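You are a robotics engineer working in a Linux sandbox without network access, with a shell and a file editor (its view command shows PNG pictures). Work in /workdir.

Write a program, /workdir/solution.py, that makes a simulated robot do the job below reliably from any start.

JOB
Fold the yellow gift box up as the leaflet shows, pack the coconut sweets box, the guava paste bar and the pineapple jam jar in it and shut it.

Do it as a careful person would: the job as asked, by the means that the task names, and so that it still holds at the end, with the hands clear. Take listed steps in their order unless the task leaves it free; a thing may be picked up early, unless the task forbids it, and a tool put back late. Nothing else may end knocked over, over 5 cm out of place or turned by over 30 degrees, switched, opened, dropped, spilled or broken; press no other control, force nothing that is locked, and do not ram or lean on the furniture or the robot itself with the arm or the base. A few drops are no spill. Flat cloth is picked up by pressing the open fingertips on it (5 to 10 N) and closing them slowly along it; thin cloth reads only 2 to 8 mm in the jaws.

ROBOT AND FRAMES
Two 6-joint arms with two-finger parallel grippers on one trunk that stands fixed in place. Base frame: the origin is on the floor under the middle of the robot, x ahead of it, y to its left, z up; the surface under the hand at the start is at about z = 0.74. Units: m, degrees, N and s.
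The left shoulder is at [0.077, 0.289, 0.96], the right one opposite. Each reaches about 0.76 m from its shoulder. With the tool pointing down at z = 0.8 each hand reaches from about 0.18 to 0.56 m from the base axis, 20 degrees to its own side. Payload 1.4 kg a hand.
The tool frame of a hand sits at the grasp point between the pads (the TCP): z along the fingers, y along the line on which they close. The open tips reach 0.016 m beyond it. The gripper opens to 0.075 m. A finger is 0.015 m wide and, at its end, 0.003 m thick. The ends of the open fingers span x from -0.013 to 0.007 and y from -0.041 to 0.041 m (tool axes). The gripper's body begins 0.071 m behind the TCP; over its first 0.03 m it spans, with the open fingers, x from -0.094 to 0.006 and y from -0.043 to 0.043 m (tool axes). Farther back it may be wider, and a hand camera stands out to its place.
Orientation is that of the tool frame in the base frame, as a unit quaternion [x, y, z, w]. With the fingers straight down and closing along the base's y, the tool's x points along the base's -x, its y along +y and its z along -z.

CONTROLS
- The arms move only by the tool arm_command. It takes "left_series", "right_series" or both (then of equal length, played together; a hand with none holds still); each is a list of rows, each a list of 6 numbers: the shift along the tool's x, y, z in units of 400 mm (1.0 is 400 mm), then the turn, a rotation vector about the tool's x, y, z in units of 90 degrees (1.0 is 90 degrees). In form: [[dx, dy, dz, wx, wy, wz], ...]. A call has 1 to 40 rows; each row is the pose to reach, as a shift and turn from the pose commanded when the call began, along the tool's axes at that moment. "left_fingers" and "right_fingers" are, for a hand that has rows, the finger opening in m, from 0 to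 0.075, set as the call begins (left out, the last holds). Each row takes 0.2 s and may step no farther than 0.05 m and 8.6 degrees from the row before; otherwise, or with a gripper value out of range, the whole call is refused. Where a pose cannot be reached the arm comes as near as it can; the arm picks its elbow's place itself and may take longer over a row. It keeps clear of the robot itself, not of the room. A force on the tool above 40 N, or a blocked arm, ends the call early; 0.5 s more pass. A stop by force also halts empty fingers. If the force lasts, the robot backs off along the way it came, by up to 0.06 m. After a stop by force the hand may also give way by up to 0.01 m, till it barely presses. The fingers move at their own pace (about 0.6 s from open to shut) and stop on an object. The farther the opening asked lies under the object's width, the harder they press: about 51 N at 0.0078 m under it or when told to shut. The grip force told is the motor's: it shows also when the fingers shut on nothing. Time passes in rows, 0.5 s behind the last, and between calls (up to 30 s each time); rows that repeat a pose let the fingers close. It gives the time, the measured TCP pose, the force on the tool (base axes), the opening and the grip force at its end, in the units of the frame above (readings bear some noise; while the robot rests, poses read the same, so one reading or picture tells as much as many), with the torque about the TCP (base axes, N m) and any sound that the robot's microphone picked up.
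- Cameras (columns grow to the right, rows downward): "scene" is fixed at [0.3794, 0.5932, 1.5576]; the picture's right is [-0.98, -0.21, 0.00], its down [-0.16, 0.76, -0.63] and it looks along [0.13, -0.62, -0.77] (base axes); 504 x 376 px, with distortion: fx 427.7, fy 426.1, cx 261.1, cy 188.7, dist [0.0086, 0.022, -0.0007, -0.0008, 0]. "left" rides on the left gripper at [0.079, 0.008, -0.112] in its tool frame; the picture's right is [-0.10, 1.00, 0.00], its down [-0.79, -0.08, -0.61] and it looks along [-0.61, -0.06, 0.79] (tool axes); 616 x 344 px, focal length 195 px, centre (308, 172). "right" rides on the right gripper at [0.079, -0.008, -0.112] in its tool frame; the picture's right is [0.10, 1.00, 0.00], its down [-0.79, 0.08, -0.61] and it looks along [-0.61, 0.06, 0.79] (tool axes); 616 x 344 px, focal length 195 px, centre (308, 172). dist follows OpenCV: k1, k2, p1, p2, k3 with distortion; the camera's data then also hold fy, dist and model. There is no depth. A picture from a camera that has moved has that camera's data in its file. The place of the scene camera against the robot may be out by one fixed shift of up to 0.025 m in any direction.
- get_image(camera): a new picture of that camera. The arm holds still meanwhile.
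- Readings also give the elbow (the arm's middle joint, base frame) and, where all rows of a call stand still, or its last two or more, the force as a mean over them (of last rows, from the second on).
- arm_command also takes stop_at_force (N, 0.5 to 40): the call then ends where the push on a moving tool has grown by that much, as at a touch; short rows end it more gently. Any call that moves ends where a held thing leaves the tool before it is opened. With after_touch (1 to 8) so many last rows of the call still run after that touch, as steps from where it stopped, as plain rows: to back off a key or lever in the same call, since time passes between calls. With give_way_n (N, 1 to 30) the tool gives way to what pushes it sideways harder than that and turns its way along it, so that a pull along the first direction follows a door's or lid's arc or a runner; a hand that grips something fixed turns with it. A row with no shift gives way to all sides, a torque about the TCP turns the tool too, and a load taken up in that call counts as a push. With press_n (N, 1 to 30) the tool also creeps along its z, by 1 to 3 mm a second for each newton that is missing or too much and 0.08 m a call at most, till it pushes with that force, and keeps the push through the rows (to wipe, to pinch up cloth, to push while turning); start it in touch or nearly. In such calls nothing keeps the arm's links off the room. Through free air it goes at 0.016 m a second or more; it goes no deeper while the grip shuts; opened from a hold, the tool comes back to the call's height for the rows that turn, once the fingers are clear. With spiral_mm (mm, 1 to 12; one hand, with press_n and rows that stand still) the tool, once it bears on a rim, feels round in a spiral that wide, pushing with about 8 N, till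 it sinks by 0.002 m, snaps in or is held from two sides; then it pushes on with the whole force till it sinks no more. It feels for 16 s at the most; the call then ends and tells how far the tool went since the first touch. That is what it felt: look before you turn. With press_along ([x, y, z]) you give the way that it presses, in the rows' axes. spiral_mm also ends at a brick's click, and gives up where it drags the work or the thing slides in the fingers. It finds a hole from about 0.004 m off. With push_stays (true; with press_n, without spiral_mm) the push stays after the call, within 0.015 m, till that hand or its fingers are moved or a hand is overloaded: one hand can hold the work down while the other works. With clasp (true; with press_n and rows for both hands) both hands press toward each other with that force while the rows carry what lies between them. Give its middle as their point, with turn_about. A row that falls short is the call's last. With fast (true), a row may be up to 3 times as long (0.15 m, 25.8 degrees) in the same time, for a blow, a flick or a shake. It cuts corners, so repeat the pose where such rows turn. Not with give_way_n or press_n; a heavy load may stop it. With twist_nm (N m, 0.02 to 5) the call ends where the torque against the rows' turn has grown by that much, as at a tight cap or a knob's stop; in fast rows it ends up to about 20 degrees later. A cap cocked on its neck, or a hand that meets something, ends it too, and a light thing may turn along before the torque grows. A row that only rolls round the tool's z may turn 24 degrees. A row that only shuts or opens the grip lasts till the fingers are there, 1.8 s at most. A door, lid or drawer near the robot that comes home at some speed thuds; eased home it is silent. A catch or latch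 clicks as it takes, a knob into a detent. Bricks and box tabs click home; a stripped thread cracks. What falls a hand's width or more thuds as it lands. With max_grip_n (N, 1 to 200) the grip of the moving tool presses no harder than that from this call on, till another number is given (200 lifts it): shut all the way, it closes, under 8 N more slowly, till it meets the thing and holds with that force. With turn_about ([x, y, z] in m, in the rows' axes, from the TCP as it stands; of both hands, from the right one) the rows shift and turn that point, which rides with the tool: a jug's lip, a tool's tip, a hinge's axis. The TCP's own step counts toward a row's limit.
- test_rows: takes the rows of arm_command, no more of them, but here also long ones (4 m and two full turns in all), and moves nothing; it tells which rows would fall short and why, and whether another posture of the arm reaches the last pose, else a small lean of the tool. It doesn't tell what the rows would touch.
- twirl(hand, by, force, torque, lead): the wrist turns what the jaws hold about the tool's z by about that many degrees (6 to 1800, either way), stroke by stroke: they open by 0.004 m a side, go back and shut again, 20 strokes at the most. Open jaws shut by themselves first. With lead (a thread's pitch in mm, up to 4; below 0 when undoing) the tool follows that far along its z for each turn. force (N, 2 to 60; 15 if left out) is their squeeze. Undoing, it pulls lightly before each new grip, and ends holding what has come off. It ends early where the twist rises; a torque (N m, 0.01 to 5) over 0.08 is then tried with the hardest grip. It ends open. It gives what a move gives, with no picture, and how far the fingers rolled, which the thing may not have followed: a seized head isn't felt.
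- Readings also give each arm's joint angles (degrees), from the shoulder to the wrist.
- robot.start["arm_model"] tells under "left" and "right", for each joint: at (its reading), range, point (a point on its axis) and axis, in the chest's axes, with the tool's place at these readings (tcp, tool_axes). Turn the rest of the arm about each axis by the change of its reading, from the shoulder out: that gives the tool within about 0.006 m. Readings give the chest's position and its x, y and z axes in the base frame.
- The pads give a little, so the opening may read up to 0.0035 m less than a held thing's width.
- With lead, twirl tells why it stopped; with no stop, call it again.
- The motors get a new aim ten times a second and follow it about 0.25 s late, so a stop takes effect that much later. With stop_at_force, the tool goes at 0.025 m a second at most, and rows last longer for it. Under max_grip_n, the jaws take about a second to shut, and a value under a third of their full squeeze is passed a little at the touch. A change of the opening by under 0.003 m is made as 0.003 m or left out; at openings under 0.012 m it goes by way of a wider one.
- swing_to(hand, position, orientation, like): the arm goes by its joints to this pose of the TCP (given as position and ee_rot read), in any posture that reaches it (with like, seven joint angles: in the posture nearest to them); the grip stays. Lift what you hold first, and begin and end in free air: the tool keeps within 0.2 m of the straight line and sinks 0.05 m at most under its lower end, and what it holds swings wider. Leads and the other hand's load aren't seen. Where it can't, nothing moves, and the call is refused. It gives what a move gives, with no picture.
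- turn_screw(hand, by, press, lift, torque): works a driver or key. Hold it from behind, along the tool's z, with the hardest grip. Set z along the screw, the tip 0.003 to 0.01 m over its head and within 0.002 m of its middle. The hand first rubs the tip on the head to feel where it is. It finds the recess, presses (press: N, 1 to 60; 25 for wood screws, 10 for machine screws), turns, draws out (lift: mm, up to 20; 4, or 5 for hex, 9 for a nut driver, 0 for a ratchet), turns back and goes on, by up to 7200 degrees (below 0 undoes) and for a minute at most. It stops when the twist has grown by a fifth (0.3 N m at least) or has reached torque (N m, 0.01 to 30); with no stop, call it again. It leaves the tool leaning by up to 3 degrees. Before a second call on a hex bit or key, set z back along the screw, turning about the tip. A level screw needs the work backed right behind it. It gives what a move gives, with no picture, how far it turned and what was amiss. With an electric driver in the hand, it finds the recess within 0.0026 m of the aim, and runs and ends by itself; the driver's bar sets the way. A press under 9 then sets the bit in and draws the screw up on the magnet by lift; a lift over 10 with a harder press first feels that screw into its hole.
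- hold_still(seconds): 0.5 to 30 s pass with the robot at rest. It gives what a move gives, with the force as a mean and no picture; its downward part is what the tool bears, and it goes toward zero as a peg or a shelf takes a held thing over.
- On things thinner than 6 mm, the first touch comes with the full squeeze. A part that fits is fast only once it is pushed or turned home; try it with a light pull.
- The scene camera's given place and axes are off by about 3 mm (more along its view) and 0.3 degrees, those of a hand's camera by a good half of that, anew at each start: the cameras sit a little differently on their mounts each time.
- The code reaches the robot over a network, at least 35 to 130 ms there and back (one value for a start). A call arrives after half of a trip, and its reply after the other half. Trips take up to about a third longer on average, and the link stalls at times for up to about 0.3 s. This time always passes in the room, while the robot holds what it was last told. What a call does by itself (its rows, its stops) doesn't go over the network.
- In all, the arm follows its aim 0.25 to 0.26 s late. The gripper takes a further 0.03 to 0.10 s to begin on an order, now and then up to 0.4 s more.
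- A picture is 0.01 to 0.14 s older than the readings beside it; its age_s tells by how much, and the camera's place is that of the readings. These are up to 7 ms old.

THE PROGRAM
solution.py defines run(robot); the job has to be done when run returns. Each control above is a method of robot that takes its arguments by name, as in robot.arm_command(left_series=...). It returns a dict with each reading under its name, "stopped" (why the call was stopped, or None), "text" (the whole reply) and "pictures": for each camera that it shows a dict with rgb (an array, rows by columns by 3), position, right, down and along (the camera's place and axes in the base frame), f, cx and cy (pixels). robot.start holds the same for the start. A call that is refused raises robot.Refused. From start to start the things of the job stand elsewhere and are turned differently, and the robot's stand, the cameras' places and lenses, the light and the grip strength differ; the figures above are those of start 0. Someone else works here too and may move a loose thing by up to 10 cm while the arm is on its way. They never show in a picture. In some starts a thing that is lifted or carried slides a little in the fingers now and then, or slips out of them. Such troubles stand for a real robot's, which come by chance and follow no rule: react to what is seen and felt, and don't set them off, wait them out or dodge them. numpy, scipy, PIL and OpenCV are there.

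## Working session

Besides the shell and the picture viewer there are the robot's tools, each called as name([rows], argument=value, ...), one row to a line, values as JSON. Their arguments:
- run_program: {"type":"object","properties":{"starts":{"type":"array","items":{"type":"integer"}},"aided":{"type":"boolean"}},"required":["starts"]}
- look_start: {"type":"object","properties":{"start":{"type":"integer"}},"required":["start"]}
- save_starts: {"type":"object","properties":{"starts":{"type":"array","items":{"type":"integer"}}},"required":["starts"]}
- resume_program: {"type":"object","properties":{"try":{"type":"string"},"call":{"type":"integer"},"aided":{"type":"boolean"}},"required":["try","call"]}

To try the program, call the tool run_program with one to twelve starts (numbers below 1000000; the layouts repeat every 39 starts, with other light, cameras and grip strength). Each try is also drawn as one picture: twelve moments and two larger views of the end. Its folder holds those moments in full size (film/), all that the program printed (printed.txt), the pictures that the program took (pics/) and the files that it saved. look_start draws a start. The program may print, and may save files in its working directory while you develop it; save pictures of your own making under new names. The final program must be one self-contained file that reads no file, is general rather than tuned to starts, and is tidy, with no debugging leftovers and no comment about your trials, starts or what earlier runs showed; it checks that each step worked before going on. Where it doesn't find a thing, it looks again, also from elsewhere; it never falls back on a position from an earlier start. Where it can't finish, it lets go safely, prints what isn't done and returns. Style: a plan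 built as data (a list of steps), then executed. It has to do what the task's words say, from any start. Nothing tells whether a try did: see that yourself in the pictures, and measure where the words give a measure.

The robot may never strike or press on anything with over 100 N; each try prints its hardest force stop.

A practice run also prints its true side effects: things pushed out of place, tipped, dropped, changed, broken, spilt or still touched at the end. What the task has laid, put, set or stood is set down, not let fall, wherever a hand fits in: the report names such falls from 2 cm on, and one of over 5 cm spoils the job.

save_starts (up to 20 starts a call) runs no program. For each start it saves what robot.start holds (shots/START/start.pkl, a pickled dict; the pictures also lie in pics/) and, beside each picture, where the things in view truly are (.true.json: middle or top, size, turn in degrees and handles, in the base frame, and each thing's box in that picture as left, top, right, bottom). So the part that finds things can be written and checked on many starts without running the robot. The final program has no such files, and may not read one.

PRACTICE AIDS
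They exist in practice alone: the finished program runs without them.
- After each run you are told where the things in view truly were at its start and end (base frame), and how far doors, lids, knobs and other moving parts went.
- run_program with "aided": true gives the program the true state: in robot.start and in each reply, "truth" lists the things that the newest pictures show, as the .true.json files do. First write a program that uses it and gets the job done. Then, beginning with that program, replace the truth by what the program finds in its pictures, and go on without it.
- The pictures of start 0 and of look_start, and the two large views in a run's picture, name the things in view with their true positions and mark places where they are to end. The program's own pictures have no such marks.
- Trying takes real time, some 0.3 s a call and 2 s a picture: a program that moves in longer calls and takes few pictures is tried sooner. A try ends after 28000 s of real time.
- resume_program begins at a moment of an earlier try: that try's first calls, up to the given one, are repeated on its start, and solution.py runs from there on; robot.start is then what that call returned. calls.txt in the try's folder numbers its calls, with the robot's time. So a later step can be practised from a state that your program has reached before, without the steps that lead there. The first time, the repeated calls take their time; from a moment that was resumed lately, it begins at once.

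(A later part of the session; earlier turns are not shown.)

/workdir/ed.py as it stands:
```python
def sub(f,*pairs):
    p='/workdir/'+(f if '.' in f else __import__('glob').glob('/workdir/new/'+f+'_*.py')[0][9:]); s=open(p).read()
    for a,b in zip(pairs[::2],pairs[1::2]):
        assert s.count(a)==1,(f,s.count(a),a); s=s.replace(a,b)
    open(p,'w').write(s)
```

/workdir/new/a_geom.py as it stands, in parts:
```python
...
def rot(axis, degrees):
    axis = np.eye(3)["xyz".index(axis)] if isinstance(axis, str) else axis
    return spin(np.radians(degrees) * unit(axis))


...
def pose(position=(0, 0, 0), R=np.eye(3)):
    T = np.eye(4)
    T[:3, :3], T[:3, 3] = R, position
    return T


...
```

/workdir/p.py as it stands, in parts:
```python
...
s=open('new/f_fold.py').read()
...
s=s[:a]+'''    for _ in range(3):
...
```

```bash
cd /workdir && cat new/e_job.py new/g_pack.py new/h_shut.py new/i_plan.py
```

```text
# ------------------------------------------------------------------ moving, looking and holding

CAMERAS = ("left", "right", "scene")
PARK = {"left": poke((300, 345, 935), 10, -20, 160), "right": poke((330, -230, 930), 15, 20, 200)}

# A pinch on a panel: where the jaws sit on it; their opening; the way in, from far to near, as (farther out, tilt, off, up);
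# the least angle at which the panel is taken; the angle at which it is then held; and how hard the hand bears down.
Grip = namedtuple("Grip", "hand panel r along slant camera off opening way_in least angle press", defaults=(0, None, 0))
OVER_WALL = ((38, 0, 0, 28), (36, 0, 3, 0))
OVER_TUCK = ((78, 25, -30, 0), (70, 18, 6, 0), (33, 8, 4, 0))
FRONT = {h: Grip(h, "front", 25, -58 * s, -30 * s, -s, 0, 38, OVER_WALL, 70, 88, 3) for h, s in SIGN.items()}
TURNING = Grip("left", "front", 24, 25, 0, 1, 0, 38, OVER_WALL, 64)
SIDE = Grip("left", "left outer", 33, 12, 45, 1, -3.5, 30, OVER_WALL, press=7)
LID = {h: Grip(h, "lid", 100, 48 * s, 20 * s, s, 0, 66, OVER_TUCK, press=8) for h, s in SIGN.items()}


class Job:
    """What is known of the box, and the means that all steps share."""

    def __init__(self, robot):
        self.rig = Rig(robot)
        self.box, self.edge = place(450, 100, 0), None
        self.angle = dict.fromkeys(PANELS, 0.0)
        self.loose = set()
        self.grip, self.slack, self.rest = None, np.eye(4), 0.0

    def crease(self, name):
        return self.box @ crease_frame(name, self.angle)

    def move(self, hand, path, opening=None, push=None, **options):
        path = path if isinstance(path, list) else [path]
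        self.rig.move({hand: path}, None if opening is None else {hand: opening}, None if push is None else {hand: push}, **options)

    def stay(self, hand, **options):
        self.move(hand, self.rig.arm[hand].goal, **options)

    def travel(self, hand, goal, opening=None):
        self.move(hand, self.rig.arm[hand].route(goal), opening, NO_PUSH, step=40, turn=8, hold=3)

    def park(self, hand):
        if gap(self.rig.arm[hand].goal, PARK[hand])[0] > 1:
            self.travel(hand, PARK[hand])

    def look(self, *changed):
        """Find the box and its loose creases in new pictures. Changed creases may stand at any angle."""
        self.loose.update(changed)
        views = [self.rig.view(camera) for camera in CAMERAS]
        loose = {name: 12 if name in changed else 5 for name in sorted(self.loose - {self.grip and self.grip.panel})}
        for far in (0, 130):
            box, angle = search_box(views, self.box, self.angle, far, 45) if far else self.box, dict(self.angle)
            if changed:
                box = fit_box(views, box, angle, loose)[0]
            for name in changed:
                angle[name] = scan_crease(views, box, angle, name, np.arange(0, 126, 5.0))
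            box, angle, agree, in_sight = fit_box(views, box, angle, loose)
            if agree > max(60, 0.6 * in_sight):
                break
        else:
            raise Trouble("the box can't be made out")
        self.box, self.angle = box, angle
        if self.grip:
            self.slack = inv(self.gripping(self.grip)) @ self.rig.arm[self.grip.hand].goal

    def approach(self, hand, hover, opening):
        """Go to a pose that depends on the box and look from there, until the box is where it was expected."""
        for _ in range(3):
            goal = hover()
            self.travel(hand, goal, opening)
            self.look()
            if gap(goal, hover())[0] < 20:
                return
        raise Trouble("the box doesn't stay in its place")

    def gripping(self, grip, box=None, angle=None, out=0, tilt=0, off=0, up=0):
        angle = self.angle[grip.panel] if angle is None else angle
        crease = (self.box if box is None else box) @ crease_frame(grip.panel, self.angle)
        return shift(z=up) @ crease @ jaws(angle, grip.r + out, grip.along, grip.slant, grip.camera, grip.off + off, angle + tilt)

    def holding(self, box=None, angle=None):
        """Pose of the holding hand, for the box at a place and the held panel at an angle."""
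        return self.gripping(self.grip, box, angle) @ self.slack

    def shut_on_card(self, hand, force=40):
        self.stay(hand, opening=0, hold=4, max_grip_n=force)
        if self.rig.arm[hand].width > 10:
            self.rig.wait(1.5)
        self.check_card(hand)

    def check_card(self, hand):
        if not 1 < self.rig.arm[hand].width < 14:
            raise Trouble(f"the {hand} hand has no card between its fingers")

    def pinch(self, grip):
        def taken():
            return self.angle[grip.panel] + np.clip(grip.least - self.angle[grip.panel], 0, 0.65 * grip.opening - 10)

        self.approach(grip.hand, lambda: self.gripping(grip, None, taken(), *grip.way_in[0]), grip.opening)
        self.rest, self.angle[grip.panel] = self.angle[grip.panel], taken()
        self.move(grip.hand, [self.gripping(grip, None, None, *offsets) for offsets in grip.way_in[1:]])
        self.move(grip.hand, self.gripping(grip), step=12)
        self.grip, self.slack = grip, np.eye(4)
        self.shut_on_card(grip.hand)

    def bend(self, angle, press=1):
        """Turn the held panel about its crease."""
        angles = np.linspace(self.angle[self.grip.panel], angle, 5)[1:]
        self.move(self.grip.hand, [self.holding(angle=a) for a in angles], push=(0, 0, -press))
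        self.angle[self.grip.panel] = angle

    def carry(self, goal):
        """Slide the held box to a place."""
        for _ in range(3):
            if np.all(np.less(gap(self.box, goal), (12, 5))):
                return
            self.park(OTHER[self.grip.hand])
            self.move(self.grip.hand, [self.holding(between(self.box, goal, s)) for s in (0.25, 0.5, 0.75, 1)], push=NO_PUSH)
            self.check_card(self.grip.hand)
            self.box = goal
            self.look()
        raise Trouble("the box doesn't follow the hand")

    def release(self):
        """Let the held panel spring back, open the hand and take it off."""
        grip = self.grip
        if grip:
            sprung = grip.panel in self.loose
            self.bend(min(self.angle[grip.panel], self.rest + 12 if sprung else 180), 0)
            self.stay(grip.hand, opening=grip.opening, hold=2)
            self.grip = None
            self.move(grip.hand, [self.gripping(grip, None, None, *offsets) for offsets in grip.way_in[::-1]], step=15)
            if sprung:
                self.angle[grip.panel] = self.rest

    def clear(self):
        """Park both hands, the holding one last."""
        if self.grip:
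            self.park(OTHER[self.grip.hand])
            self.release()
        for hand in HANDS:
            self.park(hand)

    def hold(self, grip, goal):
        """Hold the box by a grip at a place."""
        if self.grip is not grip:
            self.clear()
            self.pinch(grip)
        if grip.angle and grip.panel in self.loose:
            self.bend(grip.angle)
        self.carry(goal)
        self.stay(grip.hand, push=(0, 0, -grip.press))

    def withdraw(self):
        """Let go of whatever is held, back both hands off the work and park them."""
        for hand in sorted(HANDS, key=lambda h: bool(self.grip and self.grip.hand == h)):
            arm = self.rig.arm[hand]
            with suppress(Trouble):
                if self.grip and self.grip.hand == hand:
                    self.release()
                elif gap(arm.goal, PARK[hand])[0] > 1:
                    self.stay(hand, opening=max(arm.width + 12, 25) if arm.width > 1 else 0, push=NO_PUSH, hold=3)
                    self.move(hand, shift(z=35) @ arm.goal @ shift(z=-45), step=15)
            with suppress(Trouble):
                self.park(hand)
        self.grip = None


# ------------------------------------------------------------------ measuring the arms

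SURVEY = {"left": ((330, 230, 920, 30, -40, 70), (350, 150, 880, 60, 40, 120), (550, 60, 870, 25, 30, -110),
                   (430, 140, 920, 60, -20, -100), (460, 110, 910, 50, -100, 180), (330, 260, 890, 65, -80, -80)),
          "right": ((380, -20, 890, 65, -30, -170), (360, -70, 900, 60, -40, -50), (480, 100, 920, 25, 50, -30),
                    (400, 70, 870, 70, 30, 160), (410, -130, 890, 60, 80, -70), (440, 80, 930, 50, 110, 150))}
Sight = namedtuple("Sight", "arm q heading view")


def locate_camera(view, blank):
    """The pose of a picture's camera against the flat blank, or None."""
    expected = view.given
    for start in (expected, blank @ inv(search_box([view], blank, {}, 90, 15)) @ expected):
        view.given = start
        _, _, agree, in_sight = fit_box([view], blank, {}, reaches=(30, 24, 16, 16, 10, 6, 4, 3, 3), doubt=(0.01, 0.01))
        if agree > max(60, 0.85 * in_sight):
            return inv(blank) @ view.T
    return None


def fit_arms(job, sights, seen, blank):
    """Set the arms' errors and the blank's place from the cameras' poses against it. Gives the misfit."""
    def misses(x):
        job.rig.arm["left"].errors, job.rig.arm["right"].errors = x[3:].reshape(2, -1) * ERROR_SPREAD
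        job.box = place(*(planar(blank) + x[:3] * (12, 12, 0.5)))
        offsets = [arm.mount @ inv(arm.camera(q, heading)) @ job.box @ camera @ inv(arm.mount)
                   for (arm, q, heading, _), camera in zip(sights, seen) if camera is not None]
        return np.r_[np.ravel([np.r_[D[:3, 3] / 0.001, rotvec(D) / 0.003] for D in offsets]), x]

    return np.std(misses(least_squares(misses, np.zeros(3 + 2 * len(ERROR_SPREAD)), x_scale="jac", ftol=1e-4).x))


def find_blank(job):
    for camera in CAMERAS[::-1]:
        view = job.rig.view(camera, (10, 2))
        blank, _, agree, in_sight = fit_box([view], search_box([view], job.box, {}, 180, 60), {})
        if agree > max(60, 0.85 * in_sight):
            return blank
    raise Trouble("the blank is nowhere to be seen")


def find_table_edge(view):
    """How far ahead (mm) the table begins: the strongest straight step in colour before the robot."""
    xs = np.arange(260, 350)
    pixels = view.project(np.stack(np.meshgrid(xs / 1000, np.arange(-0.4, 0.5, 0.004), [TABLE]), -1)[:, :, 0])[0]
    colours = np.stack([sample(view.rgb[..., k], pixels) for k in range(3)], -1)
    free = np.all(sample(view.bare, pixels, 0), 1)
    if free.sum() < 10:
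        raise Trouble("the table's edge is hidden")
    return xs[np.argmax(norm(np.median(colours[free, 4:] - colours[free, :-4], 0), axis=1)) + 2]


def measure_arms(job):
    """Look at the flat blank from many sides, to learn the errors of the joints and the cameras' places."""
    rig, sights = job.rig, []
    for arm in rig.arm.values():
        arm.errors = np.zeros(len(ERROR_SPREAD))
    rig.move({hand: rig.arm[hand].route(PARK[hand]) for hand in HANDS}, step=40, turn=8, hold=3)
    job.box = blank = find_blank(job)
    for hand, arm in rig.arm.items():
        for station in SURVEY[hand]:
            job.travel(hand, poke(station[:3], *station[3:]), 75)
            sights.append(Sight(arm, arm.q, arm.heading, rig.view(hand, (20, 4))))
        job.park(hand)
    seen = [None] * len(sights)
    for _ in range(3):
        for i, (arm, q, heading, view) in enumerate(sights):
            view.given = arm.camera(q, heading)
            seen[i] = locate_camera(view, job.box) if seen[i] is None else seen[i]
        misfit = fit_arms(job, sights, seen, blank)
    for arm in rig.arm.values():
        arm.goal = arm.pose()
    view = rig.view("scene", (15, 0.3))
    scene = locate_camera(view, job.box)
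    if misfit > 2.5 or sum(camera is None for camera in seen) > 2 or scene is None:
        raise Trouble("the views of the blank disagree")
    rig.scene = job.box @ scene
    job.edge = find_table_edge(view)


# ------------------------------------------------------------------ packing

Good = namedtuple("Good", "name size depth force at")
COCONUT = Good("coconut sweets box", (72, 42, 30), 13, 5, (4, 51))
GUAVA = Good("guava paste bar", (72, 36, 24), 13, 5, (4, -51))
JAR = Good("pineapple jam jar", (43, 43, 39), 18, 10, (10, -1.5))


def pack(job, good):
    arm = job.rig.arm["right"]

    def held(thing, tilt=0):
        return thing @ shift(z=good.size[2] - good.depth) @ pose(R=rot("x", tilt)) @ poke((1, 0, 0), 40, 0, 180)

    thing = job.find(good)
    options = [held(thing @ pose(R=rot("z", turn)), tilt * np.sign(thing[0, 1]) * cs(turn)[0]) for tilt in range(0, 25, 4) for turn in (180, 0)]
    grasp = next(T for T in options if min(arm.reach(shift(z=z) @ T, arm.q0)[1] for z in (0, 90)) > 6)
    job.travel("right", shift(z=90) @ grasp, 72)
    job.move("right", shift(z=45) @ grasp)
    job.move("right", grasp, step=12)
    job.stay("right", opening=0, hold=8, max_grip_n=good.force)
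    down = held(job.box @ shift(*good.at, CARD))
    back = job.box[:3, :3] @ (-30, 0, 0)
    job.move("right", [shift(z=90) @ grasp, shift(*(back + (0, 0, 100))) @ down, shift(*(back / 3 + (0, 0, 60))) @ down], hold=2)
    job.move("right", down, step=10, hold=2)
    job.stay("right", opening=good.size[1] + 6, hold=2)
    job.move("right", [shift(*(back / 3 + (0, 0, 30))) @ down, shift(*(back + (0, 0, 80))) @ down], step=15)
    job.look()


# ------------------------------------------------------------------ shutting

def fold_tuck(job):
    """Pinch the tuck flap and roll it toward the front."""
    def at(angle, tilt=0, r=34):
        return job.crease("tuck") @ jaws(angle, r, -28, -28, -1, 0, angle + tilt)

    job.approach("right", lambda: at(job.angle["tuck"] + 5, 20, 72), 34)
    start, back = job.angle["tuck"] + 5, job.box[:3, 0]
    job.move("right", at(start, 10), step=12)
    job.shut_on_card("right")
    job.angle["lid"] = 3
    job.move("right", [at(a) for a in np.linspace(start, 88, 6)[1:3]], push=back * 1.8)
    job.move("right", [at(a) for a in np.linspace(start, 88, 6)[3:]], push=back * 2.2, hold=2)
    job.rig.wait(15)
    job.move("right", [at(70), at(55)], push=NO_PUSH)
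    job.stay("right", opening=26, hold=2)
    job.move("right", at(55, r=75), step=15)
    job.angle["tuck"] = 52
    job.look("tuck")


def on_lid(lid, r):
    """Point on the lid's outer face, in the box."""
    return np.array([57.5, 10, 53.4]) + r * way(90 + lid) + CARD / 2 * way(lid)


def on_tuck(lid, tuck, off=0):
    return on_lid(lid, 108.5) - CARD / 2 * way(lid) + 29 * way(90 + lid + tuck) + (CARD / 2 + off) * way(lid + tuck)


def straddle(job, near, far, lean=None, opening=None):
    """Hand pose and opening with one fingertip at a point and the other at, or toward, a point farther back."""
    span = far - near
    lean = np.degrees(np.arctan2(span[2], span[0])) if lean is None else lean
    opening = opening or norm(span)
    fingers = rot(way(lean), -np.interp(lean, (-24, 30), (22, 0))) @ way(lean - 90)
    return job.box @ aim(near, fingers, (0, 1, 0), -opening / 2), opening


def moment(angle, rest):
    """What a crease takes to be bent to an angle (N mm)."""
    return min((3.7 if rest > 20 else 8) * (angle - rest) + 20, 130 + 0.5 * angle)


def shut_lid(job):
    """Squeeze the tuck flap against the lid, swing both down till the flap is inside the front wall, and press home."""
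    def wide(lid, tuck, lean=-24, off=0):
        return straddle(job, on_tuck(lid, tuck, off), on_lid(lid, 82.5), lean, 44)[0]

    job.approach("left", lambda: wide(job.angle["lid"], job.angle["tuck"], -5, 40), 44)
    start, rest, turn = job.angle["lid"], job.angle["tuck"], job.box[:3, :3]
    job.move("left", wide(start, rest, off=12))
    for lid, tuck in ((start, rest), (start + 3, max(rest, 70)), (start + 5, 88), (start + 5, 103)):
        lever = 29 * way(90 + lid + tuck)
        levers = np.array([lever, lever + 108.5 * way(90 + lid)])
        u, z = np.linalg.solve(np.c_[-levers[:, 2], levers[:, 0]], [moment(tuck, rest), moment(lid, start)])
        job.move("left", wide(lid, tuck), push=turn @ (u, 0, z), step=8)
    for lid, tuck, along in ((14, 112, 7), (14, 126, 8), (14, 140, 8), (30, 140, 4.5), (45, 140, 3), (60, 140, 2), (72, 140, 1.5)):
        swing = (lid > 14) * moment(lid, start) / 130
        lid = max(lid, start + 8)
        job.move("left", *straddle(job, on_tuck(lid, tuck), on_lid(lid, 82.5)),
                 turn @ (-along * way(90 + lid) - swing * way(lid)), step=8, max_grip_n=30)
    for u, z, lid, force in ((-40, 58, 75, 2), (-50, 60, 75, 2.2), (-62, 63, 76, 2.4), (-75, 66, 77, 2.6), (-79, 62, 84, 3.5),
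                             (-80, 56, 91, 5), (-80, 56, 91, 9)):
        job.move("left", *straddle(job, np.array([u, 10, z]), on_lid(lid, 82.5)), (0, 0, -force), step=6)
    job.rig.wait(5)
    job.move("left", shift(z=70) @ job.rig.arm["left"].goal, push=NO_PUSH)
    job.angle.update(lid=89, tuck=90)
    job.park("left")
    job.look("lid")


# ------------------------------------------------------------------ the plan

ATTEMPTS = 3

# A step's action runs with the box at a place; grip brings it there and, if held is set, holds it meanwhile.
# The step is done once its creases stand at least at the given angles.
Step = namedtuple("Step", "text action arguments grip place held creases", defaults=((), None, None, True, {}))
HELD_LEFT = dict(grip=FRONT["left"], place=place(435, 212, 5))
HELD_RIGHT = dict(grip=FRONT["right"], place=place(450, 155, 5))
PACKING = dict(place=place(420, 45, 22), held=False)

PLAN = [
    Step("measure the arms", measure_arms),
    Step("start the front wall's crease", start_front, creases={"front": 28}),
    Step("raise the front wall", raise_front, creases={"front": 40}),
    Step("raise the back wall", raise_back, (), TURNING, place(378, 255, -90), creases={"back": 83}),
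    Step("turn the box toward the robot", Job.release, (), TURNING, place(445, 195, -5)),
    *[Step(f"fold the {ear} in", fold_flap, (ear,), **hold, creases={ear: 55})
      for side, hold in (("right", HELD_LEFT), ("left", HELD_RIGHT)) for ear in (side + " back ear", side + " front ear")],
    Step("raise the left wall", raise_side, ("left",), **HELD_RIGHT, creases={"left outer": 25}),
    Step("lock the left wall", lock_side, ("left",), **HELD_RIGHT),
    Step("raise the right wall", raise_side, ("right",), **HELD_LEFT, creases={"right outer": 25}),
    Step("lock the right wall", lock_side, ("right",), **HELD_LEFT),
    Step("pack the coconut sweets box", pack, (COCONUT,), FRONT["left"], **PACKING),
    Step("pack the guava paste bar", pack, (GUAVA,), SIDE, **PACKING),
    Step("pack the pineapple jam jar", pack, (JAR,), SIDE, **PACKING),
    Step("fold the right wing in", fold_flap, ("right wing",), LID["left"], place(400, 30, 0), creases={"right wing": 65}),
    Step("fold the left wing in", fold_flap, ("left wing",), LID["right"], place(400, 30, 0), creases={"left wing": 65}),
    Step("fold the tuck flap", fold_tuck, (), SIDE, place(430, 120, -10), creases={"tuck": 38}),
    Step("shut the lid", shut_lid, (), SIDE, place(415, 125, 45), False, {"lid": 84}),
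]


def prepare(job, step):
    if step.grip and (step.held or np.any(np.greater(gap(job.box, step.place), (25, 8)))):
        job.hold(step.grip, step.place)
    if not step.held:
        job.clear()


def attempt(job, step):
    """Try a step once, and tell whether it is done."""
    try:
        prepare(job, step)
        step.action(job, *step.arguments)
        for name, least in step.creases.items():
            if job.angle[name] < least:
                raise Trouble(f"the {name} crease stands at only {job.angle[name]:.0f} degrees")
    except Trouble as trouble:
        print(f"{step.text}: {trouble}")
        job.withdraw()
        return False
    return True


def run(robot):
    job = Job(robot)
    for k, step in enumerate(PLAN):
        if not any(attempt(job, step) for _ in range(ATTEMPTS)):
            print("Not done:", "; ".join(step.text for step in PLAN[k:]))
            return
    job.withdraw()
    print("The box is folded, packed and shut.")
```

```bash
cd /workdir && cat new/f_fold.py new/z_dev.py; cat tr.py ndry.py lk.py
```

```text
# ------------------------------------------------------------------ folding the tray

LOCKED = {"front ear": 90, "back ear": 90, "outer": 90, "top": 83, "inner": 97}


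def edge_grip(job):
    """The grip that suits the blank's turn for lifting its front wall at the table's edge."""
    yaw = planar(job.box)[2]
    if yaw > 1:
        return Grip("left", "front", 22, 45, np.interp(yaw, (0, 39), (-22, -3)), -1, 0, 56, OVER_WALL, 63)
    return Grip("right", "front", 22, 45, np.interp(yaw, (-25, 0), (20, 30)), 1, 0, 56, OVER_WALL, 63)


def drag_to_edge(job):
    """Draw the blank under two fingertips until its front wall stands out over the table's edge."""
    def at(height):
        spot = 1000 * apply(job.box, (0.03, 0, 0))
        heading = np.degrees(np.arctan2(spot[1] - 300, spot[0] - 60))
        return poke(spot + (0, 0, height), 24, heading, heading + 180)

    def miss():
        x, y, yaw = planar(job.box)
        turned = max(yaw, -18)
        return np.array([job.edge - 17 + np.dot(cs((yaw + turned) / 2), (97.5, -45)) - x, np.clip(y, 105, 150) - y, turned - yaw])

    gain = 1.2
    for _ in range(7):
        if np.all(np.abs(miss()) < (9, 25, 14)):
            return
        job.approach("left", lambda: at(60), 74)
        before, stroke = planar(job.box), miss() * min(gain, 130 / norm(miss()))
        path = [place(*(before + stroke * s)) @ inv(job.box) @ at(3) for s in (0.5, 1)]
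        job.move("left", at(18), hold=2)
        job.move("left", at(3), step=6)
        job.stay("left", push=np.r_[unit(stroke[:2]), -6])
        job.move("left", path, push=np.r_[2.5 * unit(stroke[:2]), -6], step=15)
        job.move("left", [path[-1], shift(z=57) @ path[-1]], push=NO_PUSH, hold=3)
        job.box = place(*(before + 0.7 * stroke))
        job.look()
        gain = np.clip(norm(stroke[:2]) / (norm((planar(job.box) - before)[:2]) + 1), 1, 1.7)
    raise Trouble("the blank doesn't follow the fingers")


def start_front(job):
    """Squeeze the front wall from its free edge against the base, and roll the hand so that the wall rises."""
    drag_to_edge(job)
    grip = edge_grip(job)
    hand, arm = grip.hand, job.rig.arm[grip.hand]

    def at(r, height, roll, opening):
        tilt = 66 + min(job.angle["front"], 10) + roll
        return job.crease("front") @ jaws(0, r, grip.along, grip.slant, grip.camera, -height, tilt, -grip.camera * opening / 2)

    job.park(OTHER[hand])
    job.approach(hand, lambda: at(-7, 65, 8, 75), 75)
    job.move(hand, at(-7, 18, 0, 75), hold=3)
    job.move(hand, at(-7, 2, 0, 75), step=6)
    job.stay(hand, push=(0, 0, -13), hold=2)
    job.stay(hand, opening=0, hold=8, max_grip_n=8)
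    job.loose.add("front")
    for r, roll in ((-7, 15), (-6, 30), (-4, 48), (-3, 66)):
        if not 38 < arm.width < 66:
            raise Trouble("the front wall's edge is not between the fingers")
        job.move(hand, at(r, 2, roll, arm.width), turn=3, hold=0)
    job.rig.wait(4)
    job.stay(hand, opening=75, hold=3)
    job.move(hand, at(-3, 30, 50, 75), push=NO_PUSH, hold=0)
    job.move(hand, job.gripping(grip, None, grip.least, *grip.way_in[0]), hold=3)
    job.look("front")


def raise_front(job):
    """Pinch the front wall and bend it well past upright."""
    job.pinch(edge_grip(job))
    job.bend(100, 2)
    job.rig.wait(8)
    job.rest = 52
    job.bend(72)
    job.look()
    job.carry(place(420, 170, -15))
    job.release()
    job.look("front")


def raise_back(job):
    """Pin the base with one hand, and push the back wall over with the other, so far that it springs back to upright."""
    def finger(at, lean=55):
        return job.crease("back") @ poke(at, lean, 180, -90)

    def pin(height):
        return job.box @ poke((-20, 0, height), 40, 0, -90)

    def push_over(angle, lean, force, slope):
        job.move("right", finger(polar(63, angle, 0, 3), lean), push=job.crease("back")[:3, :3] @ way(slope) * force, step=8, hold=0)

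    job.approach("right", lambda: finger((230, 0, 70)), 0)
    start = job.angle["back"]
    if start < 8:
        job.move("left", shift(z=42) @ job.holding(angle=job.rest - 22))
        job.move("right", finger((220, 0, 14)), hold=2)
        job.move("right", finger((190, 0, 6)), step=12)
        job.move("left", job.holding(angle=job.rest - 4), step=10)
        job.angle["front"] = job.rest - 4
    job.release()
    job.move("left", pin(85), opening=0)
    job.move("left", pin(25), hold=2)
    job.move("left", pin(3), step=8)
    job.stay("left", push=(0, 0, -12))
    if start < 52:
        lifting = {15: finger(polar(200, 15) + (-16, 0, -19)), 30: finger(polar(200, 30) + (-16, 0, -19)),
                   45: finger(polar(175, 45)), **{a: finger(polar(171, a), 62) for a in (60, 75, 90, 105, 118)}}
        job.move("right", [finger((225, 0, 20))] * (start >= 8) + [T for a, T in lifting.items() if a > start - 8], step=20)
        job.rig.wait(5)
        job.move("right", [finger(polar(173, a), 62) for a in (100, 85, 70, 50)], step=20, hold=0)
        job.angle["back"] = 58
    job.move("right", finger(polar(150, 35), 66), step=20, hold=3)
    job.look("back")
    job.move("right", finger(polar(63, 54, 0, 10), 66), step=20)
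    for angle, force, slope in ((75, 2, 165), (95, 2.4, 185), (115, 2.8, 205), (132, 3.2, 222), (140, 4.5, 244)):
        push_over(angle, np.clip(180 - angle, 50, 66), force, slope)
    job.move("left", [pin(3), pin(3) @ shift(z=-65), job.box @ poke((-120, 0, 72), 33, 0, -90), job.box @ poke((-175, 0, 75), 18, 0, -90)],
             push=NO_PUSH, step=15)
    for angle, force, slope in ((146, 8, 250), (151, 13.5, 252)):
        push_over(angle, 48, force, slope)
    job.rig.wait(20)
    push_over(140, 50, 3, 244)
    job.move("right", [finger(polar(63, a, 0, 8), 60) for a in (125, 105, 75)], push=NO_PUSH)
    job.move("right", [finger((75, 0, 80), 60), finger((130, 0, 130), 45)])
    job.angle["back"] = 88
    job.loose.add("lid")
    job.look("back")


def fold_flap(job, name):
    """Sweep an ear or a wing round with the fingertips, so far that it springs back to square."""
    side, kind = name.split(" ", 1)
    s = SIGN[side]
    u, r, force, first, last = {"front ear": (-78.5, 36, 0, (44, 95, 100), (42, 105, 100)),
                                "back ear": (78.5, 36, 0, (53, 78, 135), (52, 55, 105)),
                                "wing": (169.5, 30, 3.4, (60, 85, 100), (62, 55, 70))}[kind]

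    def at(angle, r=r, off=4, up=0):
        point = 1000 * apply(crease_frame(name, job.angle), polar(r, angle, -s * u, off) / 1000) + (0, 0, up)
        lean, heading, camera = (np.interp(angle, (30, 130), pair) for pair in zip(first, last))
        return job.box @ poke(point, lean, -s * heading, s * camera)

    job.approach(side, lambda: at(0, 88, 15, 30 if force else 70), 0)
    job.move(side, at(0, 75, 28, 10), hold=0)
    job.move(side, [at(0, r + 4, 28), at(0, r + 2, 10)], step=12)
    for angles in np.array_split(np.linspace(10, 158, 12), 3):
        push = job.crease(name)[:3, :3] @ way(angles[-1] + 90) * force * (0.45 + angles[-1] / 280)
        job.move(side, [at(a) for a in angles], step=12, push=push, hold=0)
    job.rig.wait(5)
    job.move(side, [at(a) for a in (138, 118, 98, 78)] + [at(78, off=25), at(78, off=55, up=30 if force else 50)], step=15, push=NO_PUSH)
    job.angle[name] = 88
    job.look(name)
    job.loose.discard(name)


def at_side(job, side, point, lean, opening=0):
    """Hand pose at a side wall: the inner fingertip at a point (outward of the crease, and up), leaning outward."""
    s = SIGN[side]
    R = rot("x", -s * lean) @ rot("y", -24)
    return job.box @ aim((-15, s * (98.2 + point[0]), point[1]), R @ (0, 0, -1), R @ (-1, 0, 0), -s * opening / 2)


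def on_inner_wall(outer, rolled, r, off=1.5):
    """Point on the inner half of a side wall, as the outer half rises and the inner one rolls over."""
    turns = np.array([cs(outer), cs(outer + rolled / 2), cs(outer + rolled), cs(outer + rolled - 90)])
    return (0, CARD / 2) + np.array([51.1, 6.9, r, off]) @ turns


def raise_side(job, side):
    """Tilt the box so that the fingertips get under a side wall, and push that wall upright."""
    s, holder = SIGN[side], OTHER[side]
    far_edge = job.box @ shift(y=-200 * s)
    tilted = shift(z=6) @ far_edge @ pose(R=rot("x", 7 * s)) @ inv(far_edge) @ job.box
    job.approach(side, lambda: at_side(job, side, (135, 70), 45), 0)
    job.move(holder, job.holding(tilted, job.rest - 10 if "front" in job.loose else None), push=NO_PUSH)
    job.move(side, at_side(job, side, (125, 12), 45), hold=2)
    job.move(side, at_side(job, side, (92, 6), 45), step=12)
    job.move(holder, job.holding(), step=10, push=(0, 0, -3))
    points = [108 * np.array(cs(a)) - (15, 18) for a in (20, 35)] + [on_inner_wall(a, 12, 26, 3.5) for a in (45, 60, 75, 90)]
    job.move(side, [at_side(job, side, point, 45) for point in points], step=15)
    job.move(side, [at_side(job, side, on_inner_wall(a, 5, 26, off), 45) for a, off in ((70, 4), (50, 6), (40, 25))], step=20)
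    job.angle[side + " outer"] = 45
    job.look(side + " outer")


def square_back(job, side):
    """Nudge the back wall upright by the lid's wing, so that its ear lies low enough for the side wall to roll over."""
    s = SIGN[side]

    def at(u, v=108):
        return job.box @ poke((u, s * v, 110), 50, -s * 80, s * 130)

    behind = 80 + 110 / np.tan(np.radians(job.angle["back"]))
    job.move(side, [at(30, 205), at(behind, 175), at(behind)], opening=0)
    job.move(side, at(42), step=12)
    job.move(side, [at(85), at(90, 190), at(20, 215)], step=15)
    job.angle["back"] = 88


def roll_side(job, side):
    """Roll the inner half of a side wall over the ears, shutting the hand like a book."""
    s, clicks = SIGN[side], job.rig.clicks
    if "back" in job.loose:
        square_back(job, side)
    outer = min(job.angle[side + " outer"], 48)
    job.approach(side, lambda: at_side(job, side, on_inner_wall(outer, 0, 45, 30), 45), 0)
    job.move(side, [at_side(job, side, on_inner_wall(a, 8, 25, off), 45) for a, off in ((outer, 10), (max(outer, 60), 3.5))], step=15)
    for outer, rolled, opening, force in ((75, 10, 12, 1.5), (90, 15, 24, 2), (90, 40, 36, 2.5), (90, 65, 46, 3)):
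        across, down = force * np.array(cs(outer + rolled - 90))
        job.move(side, at_side(job, side, on_inner_wall(outer, rolled, 24, 2), 45, opening), opening,
                 job.box[:3, :3] @ (0, -s * across, -down), step=12, hold=0)
    for rolled, r, low, force in ((90, 24, 22, 4), (110, 25, 20, 5), (125, 27, 18, 5), (140, 29, 16, 6), (155, 32, 14, 6)):
        tip = on_inner_wall(90, rolled, r)
        span = np.array([2.5, low]) - tip
        lean = min(45, np.degrees(np.arctan2(-span[1], span[0])))
        job.move(side, at_side(job, side, tip, lean, norm(span)), norm(span), (0, 0, -force), step=8, max_grip_n=25)
    for _ in range(3):
        job.move(side, at_side(job, side, (-3.5, 5), 0), push=(0, 0, -6), step=6)
        job.stay(side, opening=0, hold=2, max_grip_n=15)
        job.move(side, at_side(job, side, (-3.5, 11), 0), push=NO_PUSH, hold=4, max_grip_n=60)
        for force in (12, 7, 4):
            job.move(side, at_side(job, side, (-3.5, 4), 0), push=(0, 0, -13), hold=2, max_grip_n=force)
        if job.rig.clicks > clicks:
            break
        job.stay(side, opening=18, push=(0, 0, -3), hold=2)
        job.stay(side, opening=0, hold=5, max_grip_n=4)
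        if job.rig.arm[side].width < 11.5:
            break
    job.stay(side, push=NO_PUSH)
    job.stay(side, opening=28, hold=2)
    job.move(side, at_side(job, side, (-3.5, 85), 0), step=15)


def lock_side(job, side):
    """Roll a side wall over and, if need be, press on its top until the tabs click into their slots."""
    clicks, parts = job.rig.clicks, {f"{side} {part}": angle for part, angle in LOCKED.items()}
    if job.angle[side + " outer"] < 80:
        roll_side(job, side)
    job.angle.update(parts)
    for force in (7, 11):
        if job.rig.clicks == clicks:
            job.approach(side, lambda: at_side(job, side, (-10, 85), 45), 0)
            job.move(side, at_side(job, side, (-15, 58), 45))
            job.move(side, at_side(job, side, (-15, 45), 45), push=job.box[:3, :3] @ (0, SIGN[side] * 1.5, -force), step=4, hold=4)
            job.move(side, at_side(job, side, (-10, 85), 45), push=NO_PUSH)
    if job.rig.clicks == clicks:
        job.look(side + " outer", side + " top", side + " inner")
        raise Trouble("the tabs did not click")
    job.angle.update(front=89, back=89)
    job.loose -= {"front", "back", *parts}
    job.look()


# ---- development aids
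import pickle, time
NAMES={'front':'front wall','back':'back wall','lid':'lid','tuck':'tuck flap'}
for _w in HANDS: NAMES.update({_w+' front ear':_w+' front ear',_w+' back ear':_w+' back ear',_w+' outer':_w+' outer wall',_w+' top':_w+' wall top',_w+' inner':_w+' inner wall',_w+' wing':_w+' lid wing'})
def short(k): return k if ' ' not in k else k[0].upper()+''.join(w[0] for w in k.split()[1:])
def true_angles(things):
    T={t['name']:t for t in things or []}; return {k:T['yellow gift box '+v]['now'] for k,v in NAMES.items() if 'yellow gift box '+v in T}
def true_box(things):
    T={t['name']:t for t in things or []}; P=[];Q=[]
    known={'front wall':(-56.5,0),'back wall':(56.5,0),'left outer wall':(0,98.2),'right outer wall':(0,-98.2)}
    for n,p in known.items():
        if 'yellow gift box '+n in T: P.append(p); Q.append(T['yellow gift box '+n]['pivot'][:2])
    if 'yellow gift box' in T: P.append((0,0)); Q.append(T['yellow gift box']['centre'][:2])
    if len(P)<2: return None
    P=np.array(P)@[1,1j];Q=np.array(Q)@[1,1j]*1000
    a=np.angle(np.sum((Q-Q.mean())*np.conj(P-P.mean()))); t=Q.mean()-P.mean()*np.exp(1j*a)
    return place(t.real,t.imag,np.degrees(a))
import sys
np.set_printoptions(precision=2, suppress=True, linewidth=200)
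class Spy:
    def __init__(s,robot): s.robot=robot; s.start=robot.start; s.Refused=robot.Refused; s.log=[]; s.n=0; s.truth=robot.start.get('truth'); s.job=None; s.marks={}; s.step=''; s.t=0
    def __getattr__(s,name):
        def call(**kw):
            r=getattr(s.robot,name)(**kw); s.n+=1; s.truth=r.get('truth',s.truth); s.t=r.get('t',s.t)
            f=sys._getframe(1); where=[]
            while f: where+=[(f.f_code.co_name,f.f_lineno)]; f=f.f_back
            where=[w for w in where if w[0] not in('call','follow','move','stay','<listcomp>','<genexpr>','view','wait')]; where=where[:[w[0] for w in where].index('attempt')] if 'attempt' in [w[0] for w in where] else where[:1]
            J=s.job; e=dict(n=s.n,name=name,step=s.step,where=where,r=dict(r),kw={k:v for k,v in kw.items() if not k.endswith('series')})
            if 'pictures' in r: e['r']['pictures']={c:dict(p,rgb=cv2.imencode('.png',p['rgb'])[1]) for c,p in r['pictures'].items()}
            if J: e.update(gauge=getattr(J,'gauge',np.eye(4)),box=J.box,angle=dict(J.angle),loose=set(J.loose),grip=J.grip and tuple(J.grip),scene=J.rig.scene,arm={h:dict(goal=a.goal,errors=a.errors.copy(),heading=a.heading,q=a.q,push=a.push,width=a.width,mount=a.mount) for h,a in J.rig.arm.items()})
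            s.log.append(e)
            if r.get('stopped') or 'out of reach' in r['text']: print('  !',s.n,(r['stopped'] or 'reach')[:50],where[-1:])
            return r
        return call
    def save(s): pickle.dump(s.log,open('log.pkl','wb')); pickle.dump(s.marks,open('marks.pkl','wb'))
def angles_text(A,names=None): return ' '.join('%s%.0f'%(short(k),v) for k,v in A.items() if (abs(v)>1.5 if names is None else k in names))
GRIPS=lambda: [*FRONT.values(),TURNING,SIDE,*LID.values()]
class Dev(Job):
    def look(s,*changed):
        spy=s.rig.robot
        if type(spy.robot).__name__=='Mock': s.loose.update(changed); s.angle['front']=max(s.angle['front'],41*('front' in changed)); return
        Job.look(s,*changed); B=true_box(spy.truth); A=true_angles(spy.truth)
        if B is not None:
            s.gauge=getattr(s,'gauge',np.eye(4)); d=planar(s.box)-planar(s.gauge@B); bad={k:s.angle[k]-v for k,v in A.items() if abs(s.angle[k]-v)>(5 if k in('front','back','lid','tuck') else 12)}
            if norm(d[:2])>4.5 or abs(d[2])>2 or bad: print('  look',spy.n,d.round(),angles_text(bad))
    def find(s,good):
        spy=s.rig.robot
        if type(spy.robot).__name__=='Mock': return spy.robot.good(good.name)
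        for c in ('scene','right'):
            if not any(t['name']==good.name for t in spy.truth): s.rig.view(c)
        t=[t for t in spy.truth if t['name']==good.name][0]
        return pose((*t['centre'][:2],.75),rot('z',t['yaw']))
def freeze(J): return pickle.dumps(dict(job={k:(tuple(v) if k=='grip' and v else v) for k,v in J.__dict__.items() if k!='rig'},rig={k:v for k,v in J.rig.__dict__.items() if k not in('robot','reply','arm')},arm={h:dict(a.__dict__) for h,a in J.rig.arm.items()}))
def thaw(spy,blob):
    S=pickle.loads(blob); J=Dev.__new__(Dev); J.__dict__.update(S['job']); J.rig=rig=Rig.__new__(Rig); rig.__dict__.update(S['rig'],robot=spy,reply=spy.start,arm={})
    if J.grip: J.grip=next((g for g in GRIPS() if tuple(g)[:2]+tuple(g)[3:6]==J.grip[:2]+J.grip[3:6]),None) or Grip(*J.grip)
    for h,d in S['arm'].items(): rig.arm[h]=Arm.__new__(Arm); rig.arm[h].__dict__.update(d)
    return J
def dev_run(robot,last=99,run=None,first=0,attempts=1):
    spy=Spy(robot)
    if run: spy.n,blob=pickle.load(open(f'/workdir/runs/{run}/marks.pkl','rb'))[first]; J=thaw(spy,blob)
    else: J=Dev(spy)
    spy.job=J
    try:
        for k,step in list(enumerate(PLAN))[first:last+1]:
            spy.step=k; spy.marks[k]=(spy.n,freeze(J)); before=true_angles(spy.truth)
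            for _ in range(attempts):
                ok=attempt(J,step); B=true_box(spy.truth); A=true_angles(spy.truth)
                if k==0: J.gauge=J.box@inv(B); print('gauge',planar(J.box)-planar(B),J.edge)
                print(k,'ok' if ok else 'FAIL','n%d t%d'%(spy.n,spy.t),'' if B is None else '(%d,%d,%d)'%tuple(planar(B)),angles_text(A,[n for n in A if abs(A[n]-before.get(n,A[n]))>2 or n in step.creases]))
                if ok: break
            else: return
            spy.marks[k+1]=(spy.n,freeze(J))
        if last==99: J.withdraw()
    finally: spy.save()
"""trace: python3 tr.py RUN lo hi [angle names]"""
from nlib import *
L=log(sys.argv[1]); lo,hi=map(int,sys.argv[2:4]); names=sys.argv[4].split(',') if len(sys.argv)>4 else None; last={}; B=None
for e in L:
    if not lo<=e['n']<=hi or e['name']=='get_image': continue
    Bt,A=truth_of(e); B=B if Bt is None else Bt; rig=rig_of(e); w=[x for x in e['where'] if x[0]!='prepare']; s='%d %s:%d'%(e['n'],*w[-1])+(':%d'%w[-2][1] if len(w)>1 else '') if e['where'] else str(e['n'])
    for h,a in rig.arm.items():
        q0=a.q; a.read(e['r'])
        if np.abs(a.q-q0).max()>.01 or h+'_fingers' in e['kw']:
            p=apply(inv(e['box'])@a.pose(),TIP)*1000; d=p-apply(inv(e['box'])@a.goal,TIP)*1000; s+=' %s(%d,%d,%d)e(%d,%d,%d)a%.0f w%.1f'%(h[0],*p.round(),*d.round(),gap(a.pose(),a.goal)[1],a.width)
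    if B is not None: s+=' box%+d,%+d,%+d'%tuple((planar(inv(e['box'])@e.get('gauge',np.eye(4))@B)).round())
    b=[t for t in e['r']['truth'] if t['name']=='yellow gift box']
    if b and (b[0].get('tilt') or b[0]['centre'][2]>.742): s+=' z%d t%d'%(b[0]['centre'][2]*1000-741,b[0].get('tilt',0))
    ch=[k for k in A if (short(k) in names if names else abs(A[k]-last.get(k,0))>1.5)]; last.update({k:A[k] for k in ch})
    print(s,angles_text(A,ch),'click' if 'click' in e['r']['text'] else '',(e['r']['stopped'] or '')[:30])
"""dry run of the plan against a kinematic mock: python3 ndry.py [yaw] [first] [last]"""
from ngeo import *
if not os.environ.get('P'): STIFFNESS*=1e6; FRICTION*=0
class Mock:
    class Refused(Exception): pass
    def __init__(s,k=7):
        s.k=k; s.start=st=start(k); s.arm={h:Arm(st,h) for h in HANDS}; s.r={k:v for k,v in st.items() if k!='pictures'}; s.cmd={h:a.chain(a.q)[0] for h,a in s.arm.items()}; s.bad={}; s.states=[]; s.rows=0
    def good(s,name):
        t=[t for t in things(s.k)+things(s.k,'right') if t['name']==name][0]; return pose((*t['centre'][:2],.75),rot('z',t['yaw']))
    def flag(s,what,v,extra=''):
        f=sys._getframe(2); w=[]
        while f.f_code.co_name not in('attempt','<module>'): w.append('%s:%d'%(f.f_code.co_name,f.f_lineno)); f=f.f_back
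        w=[x for x in w if x.split(':')[0] not in('call','follow','move','stay','prepare')]
        if v<s.bad.get(what,(1e9,))[0]: s.bad[what]=(round(v),extra,'<'.join(w[-3:]),len(s.states))
    def arm_command(s,**kw):
        hs=[h for h in HANDS if h+'_series' in kw]; n=len(kw[hs[0]+'_series']); s.rows+=n; J=s.job
        for h in hs:
            if h+'_fingers' in kw: s.r[h+'_gripper_width']=kw[h+'_fingers'] or ('.05' and .05 if kw.get('max_grip_n')==8 else .0025 if 'max_grip_n' in kw else 0)
        for i in range(n):
            for h in hs:
                a=s.arm[h]; row=np.array(kw[h+'_series'][i]); T=s.cmd[h]@pose(row[:3]*.4,spin(row[3:]*np.pi/2)); a.q,m=a.solve(T,a.q)
                if m<4: s.flag('reach '+h,m,np.degrees(a.q).round())
            if i==n-1 or i%3==2:
                P={h:arm_parts(h,a.q,s.r[h+'_gripper_width']) for h,a in s.arm.items()}; s.states.append((P,J.box,dict(J.angle)))
                d=dist(P['left'],P['right'],far=.02)
                if d[1]: s.flag('arms',d[0]*1000,d[1:])
                for h in hs:
                    V=verts(P[h])
                    if V[:,1].min()<-.46: s.flag('wall',V[:,1].min()*1000)
                    if bodyx(P[h])<.175: s.flag('trunk '+h,bodyx(P[h])*1000)
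                    if lowest(P[h])<.755: s.flag('table '+h,lowest(P[h])*1000-740)
                    d=dist(P[h],GOODP,far=.01)
                    if d[1] and s.spy.step<13: s.flag('goods '+h,d[0]*1000,d[1:])
                    names=[f.f_code.co_name for f,_ in __import__('traceback').walk_stack(None)]
                    d=dist([p for p in P[h] if 'travel' in names or p[0].name!='finger'],box_parts(J.box,J.angle),far=.012)
                    if d[1] and 'carry' not in names: s.flag(('travel ' if 'travel' in names else 'box ')+h,d[0]*1000,d[1:])
        for h in hs:
            a=s.arm[h]; s.cmd[h]=T=a.chain(a.q)[0]
            s.r[h+'_position']=T[:3,3].tolist(); s.r[h+'_ee_rot']=Rotation.from_matrix(T[:3,:3]).as_quat().tolist(); s.r[h+'_joint angles']=np.degrees(np.insert(a.q,2,0)).tolist()
        return dict(s.r,stopped=None,text='click' if kw.get('max_grip_n')==40 and J.rig.robot.step==12 or abs(J.rig.arm[hs[0]].push[2]+7)<.01 and J.rig.arm[hs[0]].width<1 else '')
    def hold_still(s,seconds): return dict(s.r,stopped=None,text='')
def dry(first=1,last=99,box=(450,105,15),k=7,quiet=False):
    M=Mock(k); spy=M.spy=Spy(M); J=M.job=Dev(spy); J.box=place(*box); J.edge=306
    J.rig.move({h:J.rig.arm[h].route(PARK[h]) for h in HANDS})
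    for i,step in list(enumerate(PLAN))[1:last+1]:
        spy.step=i; M.bad={}; M.rows=0; n=len(M.states); ok=attempt(J,step)
        if i==2: J.angle['front']=52
        if i==3: J.angle['lid']=6
        if i>=first:
            print(i,step.text,'' if ok else 'FAIL','rows',M.rows,'states',n)
            for w,v in M.bad.items(): print('     ',w,*v)
        if not ok: break
    return M
if __name__=='__main__':
    M=dry(*eval(sys.argv[1]) if len(sys.argv)>1 else ())
    if len(sys.argv)>2: sheet([draw(*M.states[i],eye=eval(sys.argv[3]) if len(sys.argv)>3 else (-.1,-.5,.45),f=700,size=(420,320)) for i in eval(sys.argv[2])])
"""python3 lk.py RUN n [changed,..]: replay the look that ends at call n; estimate in blue, truth in red"""
from nlib import *
L={e['n']:e for e in log(sys.argv[1])}; ims=[]
for n in map(int,sys.argv[2].split(',')):
    E=[L[k] for k in (n-2,n-1,n)]; e=E[0]; V=[view_of(x) for x in E]; A=dict(e['angle']); B=None; TA={}
    for k in range(n-12,n+1):
        if k in L: b,a=truth_of(L[k]); B=B if b is None else b; TA.update(a)
    J=Dev.__new__(Dev); J.rig=rig_of(e); it=iter(V); J.rig.view=lambda c:next(it); J.box=e['box']; J.angle=A; J.loose=set(e['loose']); J.grip=e['grip'] and Grip(*e['grip'])
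    try: Job.look(J,*(sys.argv[3].split(',') if len(sys.argv)>3 else ()))
    except Trouble as t: print(t)
    print(n,(planar(J.box)-planar(e.get('gauge',np.eye(4))@B)).round(1),' '.join('%s %.0f>%.0f/%.0f'%(short(k),e['angle'][k],J.angle[k],TA.get(k,-99)) for k in sorted(J.loose)))
    for v in V:
        im=v.picture['rgb'].copy(); k=~v.other&~v.card; im[k]=im[k]//2+(0,40,0); v.picture=dict(v.picture,rgb=im); ims.append(overlay(v,J.box,J.angle))
sheet(ims)
```

```bash
cd /workdir && python3 - <<'P'
from ed import sub
sub('z_dev',"return pose((*t['centre'][:2],.75),rot('z',t['yaw']))\ndef freeze","return s.gauge@pose((*t['centre'][:2],.75),rot('z',t['yaw']))\ndef freeze")
P
cat ed.py; cat nlib.py; python3 tr.py 076_start10 345 378 Ro,Rt,Ri; ./nmk "last=99,run='076_start10',first=13"
```

```text
def sub(f,*pairs):
    p='/workdir/'+(f if '.' in f else __import__('glob').glob('/workdir/new/'+f+'_*.py')[0][9:]); s=open(p).read()
    for a,b in zip(pairs[::2],pairs[1::2]):
        assert s.count(a)==1,(f,s.count(a),a); s=s.replace(a,b)
    open(p,'w').write(s)
"""offline helpers for the new sources"""
import glob,sys,os,json,pickle,time
for _f in sorted(glob.glob('/workdir/new/*.py')): exec(compile(open(_f).read(),_f,'exec'))
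np.set_printoptions(precision=2, suppress=True, linewidth=200)
def start(s): return pickle.load(open(f'/workdir/shots/{s}/start.pkl','rb'))
def log(run): return pickle.load(open(glob.glob(f'/workdir/runs/{run}*/log.pkl')[0],'rb'))
def things(s,cam='scene'): return json.load(open(glob.glob(f'/workdir/shots/{s}/pics/*{cam}.true.json')[0]))['things']
def sheet(ims,name='v/a.png',n=3):
    H=max(i.shape[0] for i in ims); W=max(i.shape[1] for i in ims); ims=[np.pad(i,((0,H-i.shape[0]),(0,W-i.shape[1]),(0,0))) for i in ims]
    ims=ims+[ims[0]*0]*(-len(ims)%n); cv2.imwrite(name,np.vstack([np.hstack(ims[i:i+n]) for i in range(0,len(ims),n)])[...,::-1])
def overlay(view,box,angle,k=1,text=''):
    im=cv2.resize(view.picture['rgb'],None,fx=k,fy=k,interpolation=cv2.INTER_AREA if k<1 else cv2.INTER_CUBIC)
    px,ah=view.project(rims(box,angle)[1])
    for p in (px[ah]+.5)*k-.5:
        if 0<=p[0]<im.shape[1]-1 and 0<=p[1]<im.shape[0]-1: im[int(p[1]+.5),int(p[0]+.5)]=(0,0,255)
    cv2.putText(im,text,(4,14),0,.45,(255,0,255),1); return im
_S7=start(7)
def rig_of(e):
    rig=Rig.__new__(Rig); rig.arm={h:Arm(_S7,h) for h in HANDS}; rig.scene=e['scene']
    for h,d in e['arm'].items(): rig.arm[h].__dict__.update(d); rig.arm[h].errors=np.r_[d['errors'],0,0,0][:17]
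    return rig
def view_of(e,*a):
    rig=rig_of(e); c=e['kw']['camera']; P={k:dict(p,rgb=cv2.imdecode(p['rgb'],1)) for k,p in e['r']['pictures'].items()}
    rig.robot=type('R',(),{'get_image':staticmethod(lambda camera:{'pictures':P})}); return rig.view(c,*a)
def truth_of(e): return true_box(e['r']['truth']),true_angles(e['r']['truth'])
345 lock_side:1043:1015 r(-17,-120,78)e(-2,1,1)a1 w12.0 box+1,-4,+0 Ro82 Rt2 Ri2  
346 lock_side:1043:1015 r(-16,-102,75)e(-1,0,1)a1 w23.7 box+1,-4,+0 Ro90 Rt12 Ri10  
347 lock_side:1043:1015 r(-15,-93,69)e(0,1,3)a1 w36.0 box+1,-4,+0 Ro90 Rt29 Ri13  
348 lock_side:1043:1015 r(-14,-87,59)e(1,3,5)a1 w46.2 box+1,-4,+0 Ro90 Rt46 Ri12  
349 lock_side:1043:1021 r(-15,-89,35)e(0,-2,-7)a0 w49.2 box+1,-4,+1 Ro88 Rt89 Ri11  
350 lock_side:1043:1021 r(-16,-89,31)e(-1,-4,-4)a1 w44.7 box+1,-4,+1 Ro86 Rt95 Ri17  
351 lock_side:1043:1021 r(-16,-89,25)e(-1,-4,-4)a1 w37.5 box+1,-4,+0 Ro88 Rt99 Ri32  
352 lock_side:1043:1021 r(-19,-90,15)e(-4,-3,-10)a1 w33.0 box+1,-4,+0 Ro88 Rt98 Ri51  
353 lock_side:1043:1021 r(-18,-91,15)e(-3,-2,-5)a1 w26.7 box+2,-4,+0 Ro89 Rt98 Ri59  stopped in row 3 (right hand):
354 lock_side:1043:1021 box+2,-4,+0 Ro89 Rt98 Ri59  
355 lock_side:1043:1021 r(-19,-91,15)e(-4,-3,-5)a1 w26.7 box+2,-4,+0 Ro89 Rt98 Ri59  
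356 lock_side:1043:1023 r(-19,-88,6)e(-4,6,1)a2 w27.6 box+1,-5,+0 Ro89 Rt98 Ri61  
357 lock_side:1043:1024 r(-19,-89,6)e(-4,6,1)a2 w27.3 box+1,-5,+0 Ro89 Rt97 Ri62  
358 lock_side:1043:1025 r(-16,-96,10)e(-1,-2,-1)a1 w8.7 box+2,-4,+0 Ro90 Rt69 Ri111  
359 lock_side:1043:1027 box+2,-4,+0 Ro90 Rt69 Ri111  
360 lock_side:1043:1027 r(-20,-96,6)e(-5,-1,2)a1 w8.7 box+2,-4,+0 Ro90 Rt70 Ri110  
361 lock_side:1043:1027 r(-21,-96,5)e(-6,-1,1)a1 w8.7 box+2,-4,+0 Ro90 Rt70 Ri110  
362 lock_side:1043:1030 r(-17,-100,7)e(-2,-5,3)a1 w17.4 box+2,-4,+0 Ro90 Rt74 Ri106  
363 lock_side:1043:1031 r(-17,-97,7)e(-2,-2,3)a1 w8.7 box+2,-4,+0 Ro90 Rt75 Ri106  
364 lock_side:1043:1034 box+2,-4,+0 Ro90 Rt75 Ri106  
365 lock_side:1043:1035 r(-15,-96,8)e(0,-2,4)a1 w27.6 box+3,-4,+0 Ro90 Rt76 Ri103  
366 lock_side:1043:1036 r(-17,-95,78)e(-2,-1,-7)a0 w27.6 box+2,-4,+0 Ro90 Rt76 Ri102  
367 lock_side:1047:623 r(-16,-90,79)e(-1,-2,-6)a1 w0.0 box+2,-4,+0 Ro90 Rt81 Ri98 click stopped in row 9 (right hand):
368 lock_side:1047:623 box+2,-4,+0 Ro90 Rt81 Ri98  
369 lock_side:1047:623 r(-16,-90,80)e(-1,-2,-5)a1 w0.0 box+2,-4,+0 Ro90 Rt81 Ri98  
373 lock_side:1048 r(-18,-84,55)e(-3,-1,-3)a1 w0.0 box+1,-4,+0 Ro90 Rt81 Ri98  
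374 lock_side:1049 r(-16,-83,48)e(-1,0,3)a0 w0.0 box+1,-4,+0 Ro90 Rt81 Ri98  
375 lock_side:1050 r(-20,-92,79)e(-5,-4,-6)a1 w0.0 box-1,-8,-1 Ro90 Rt82 Ri98  
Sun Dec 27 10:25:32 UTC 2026
resume 076_start10 378Traceback (most recent call last):
  File "<stdin>", line 2, in <module>
  File "/workdir/ed.py", line 2, in sub
    p='/workdir/'+(f if '.' in f else __import__('glob').glob('/workdir/new/'+f+'_*.py')[0][9:]); s=open(p).read()
                                      ~~~~~~~~~~~~~~~~~~~~~~~~~~~~~~~~~~~~~~~~~~~~~~~~~~^^^
IndexError: list index out of range
```

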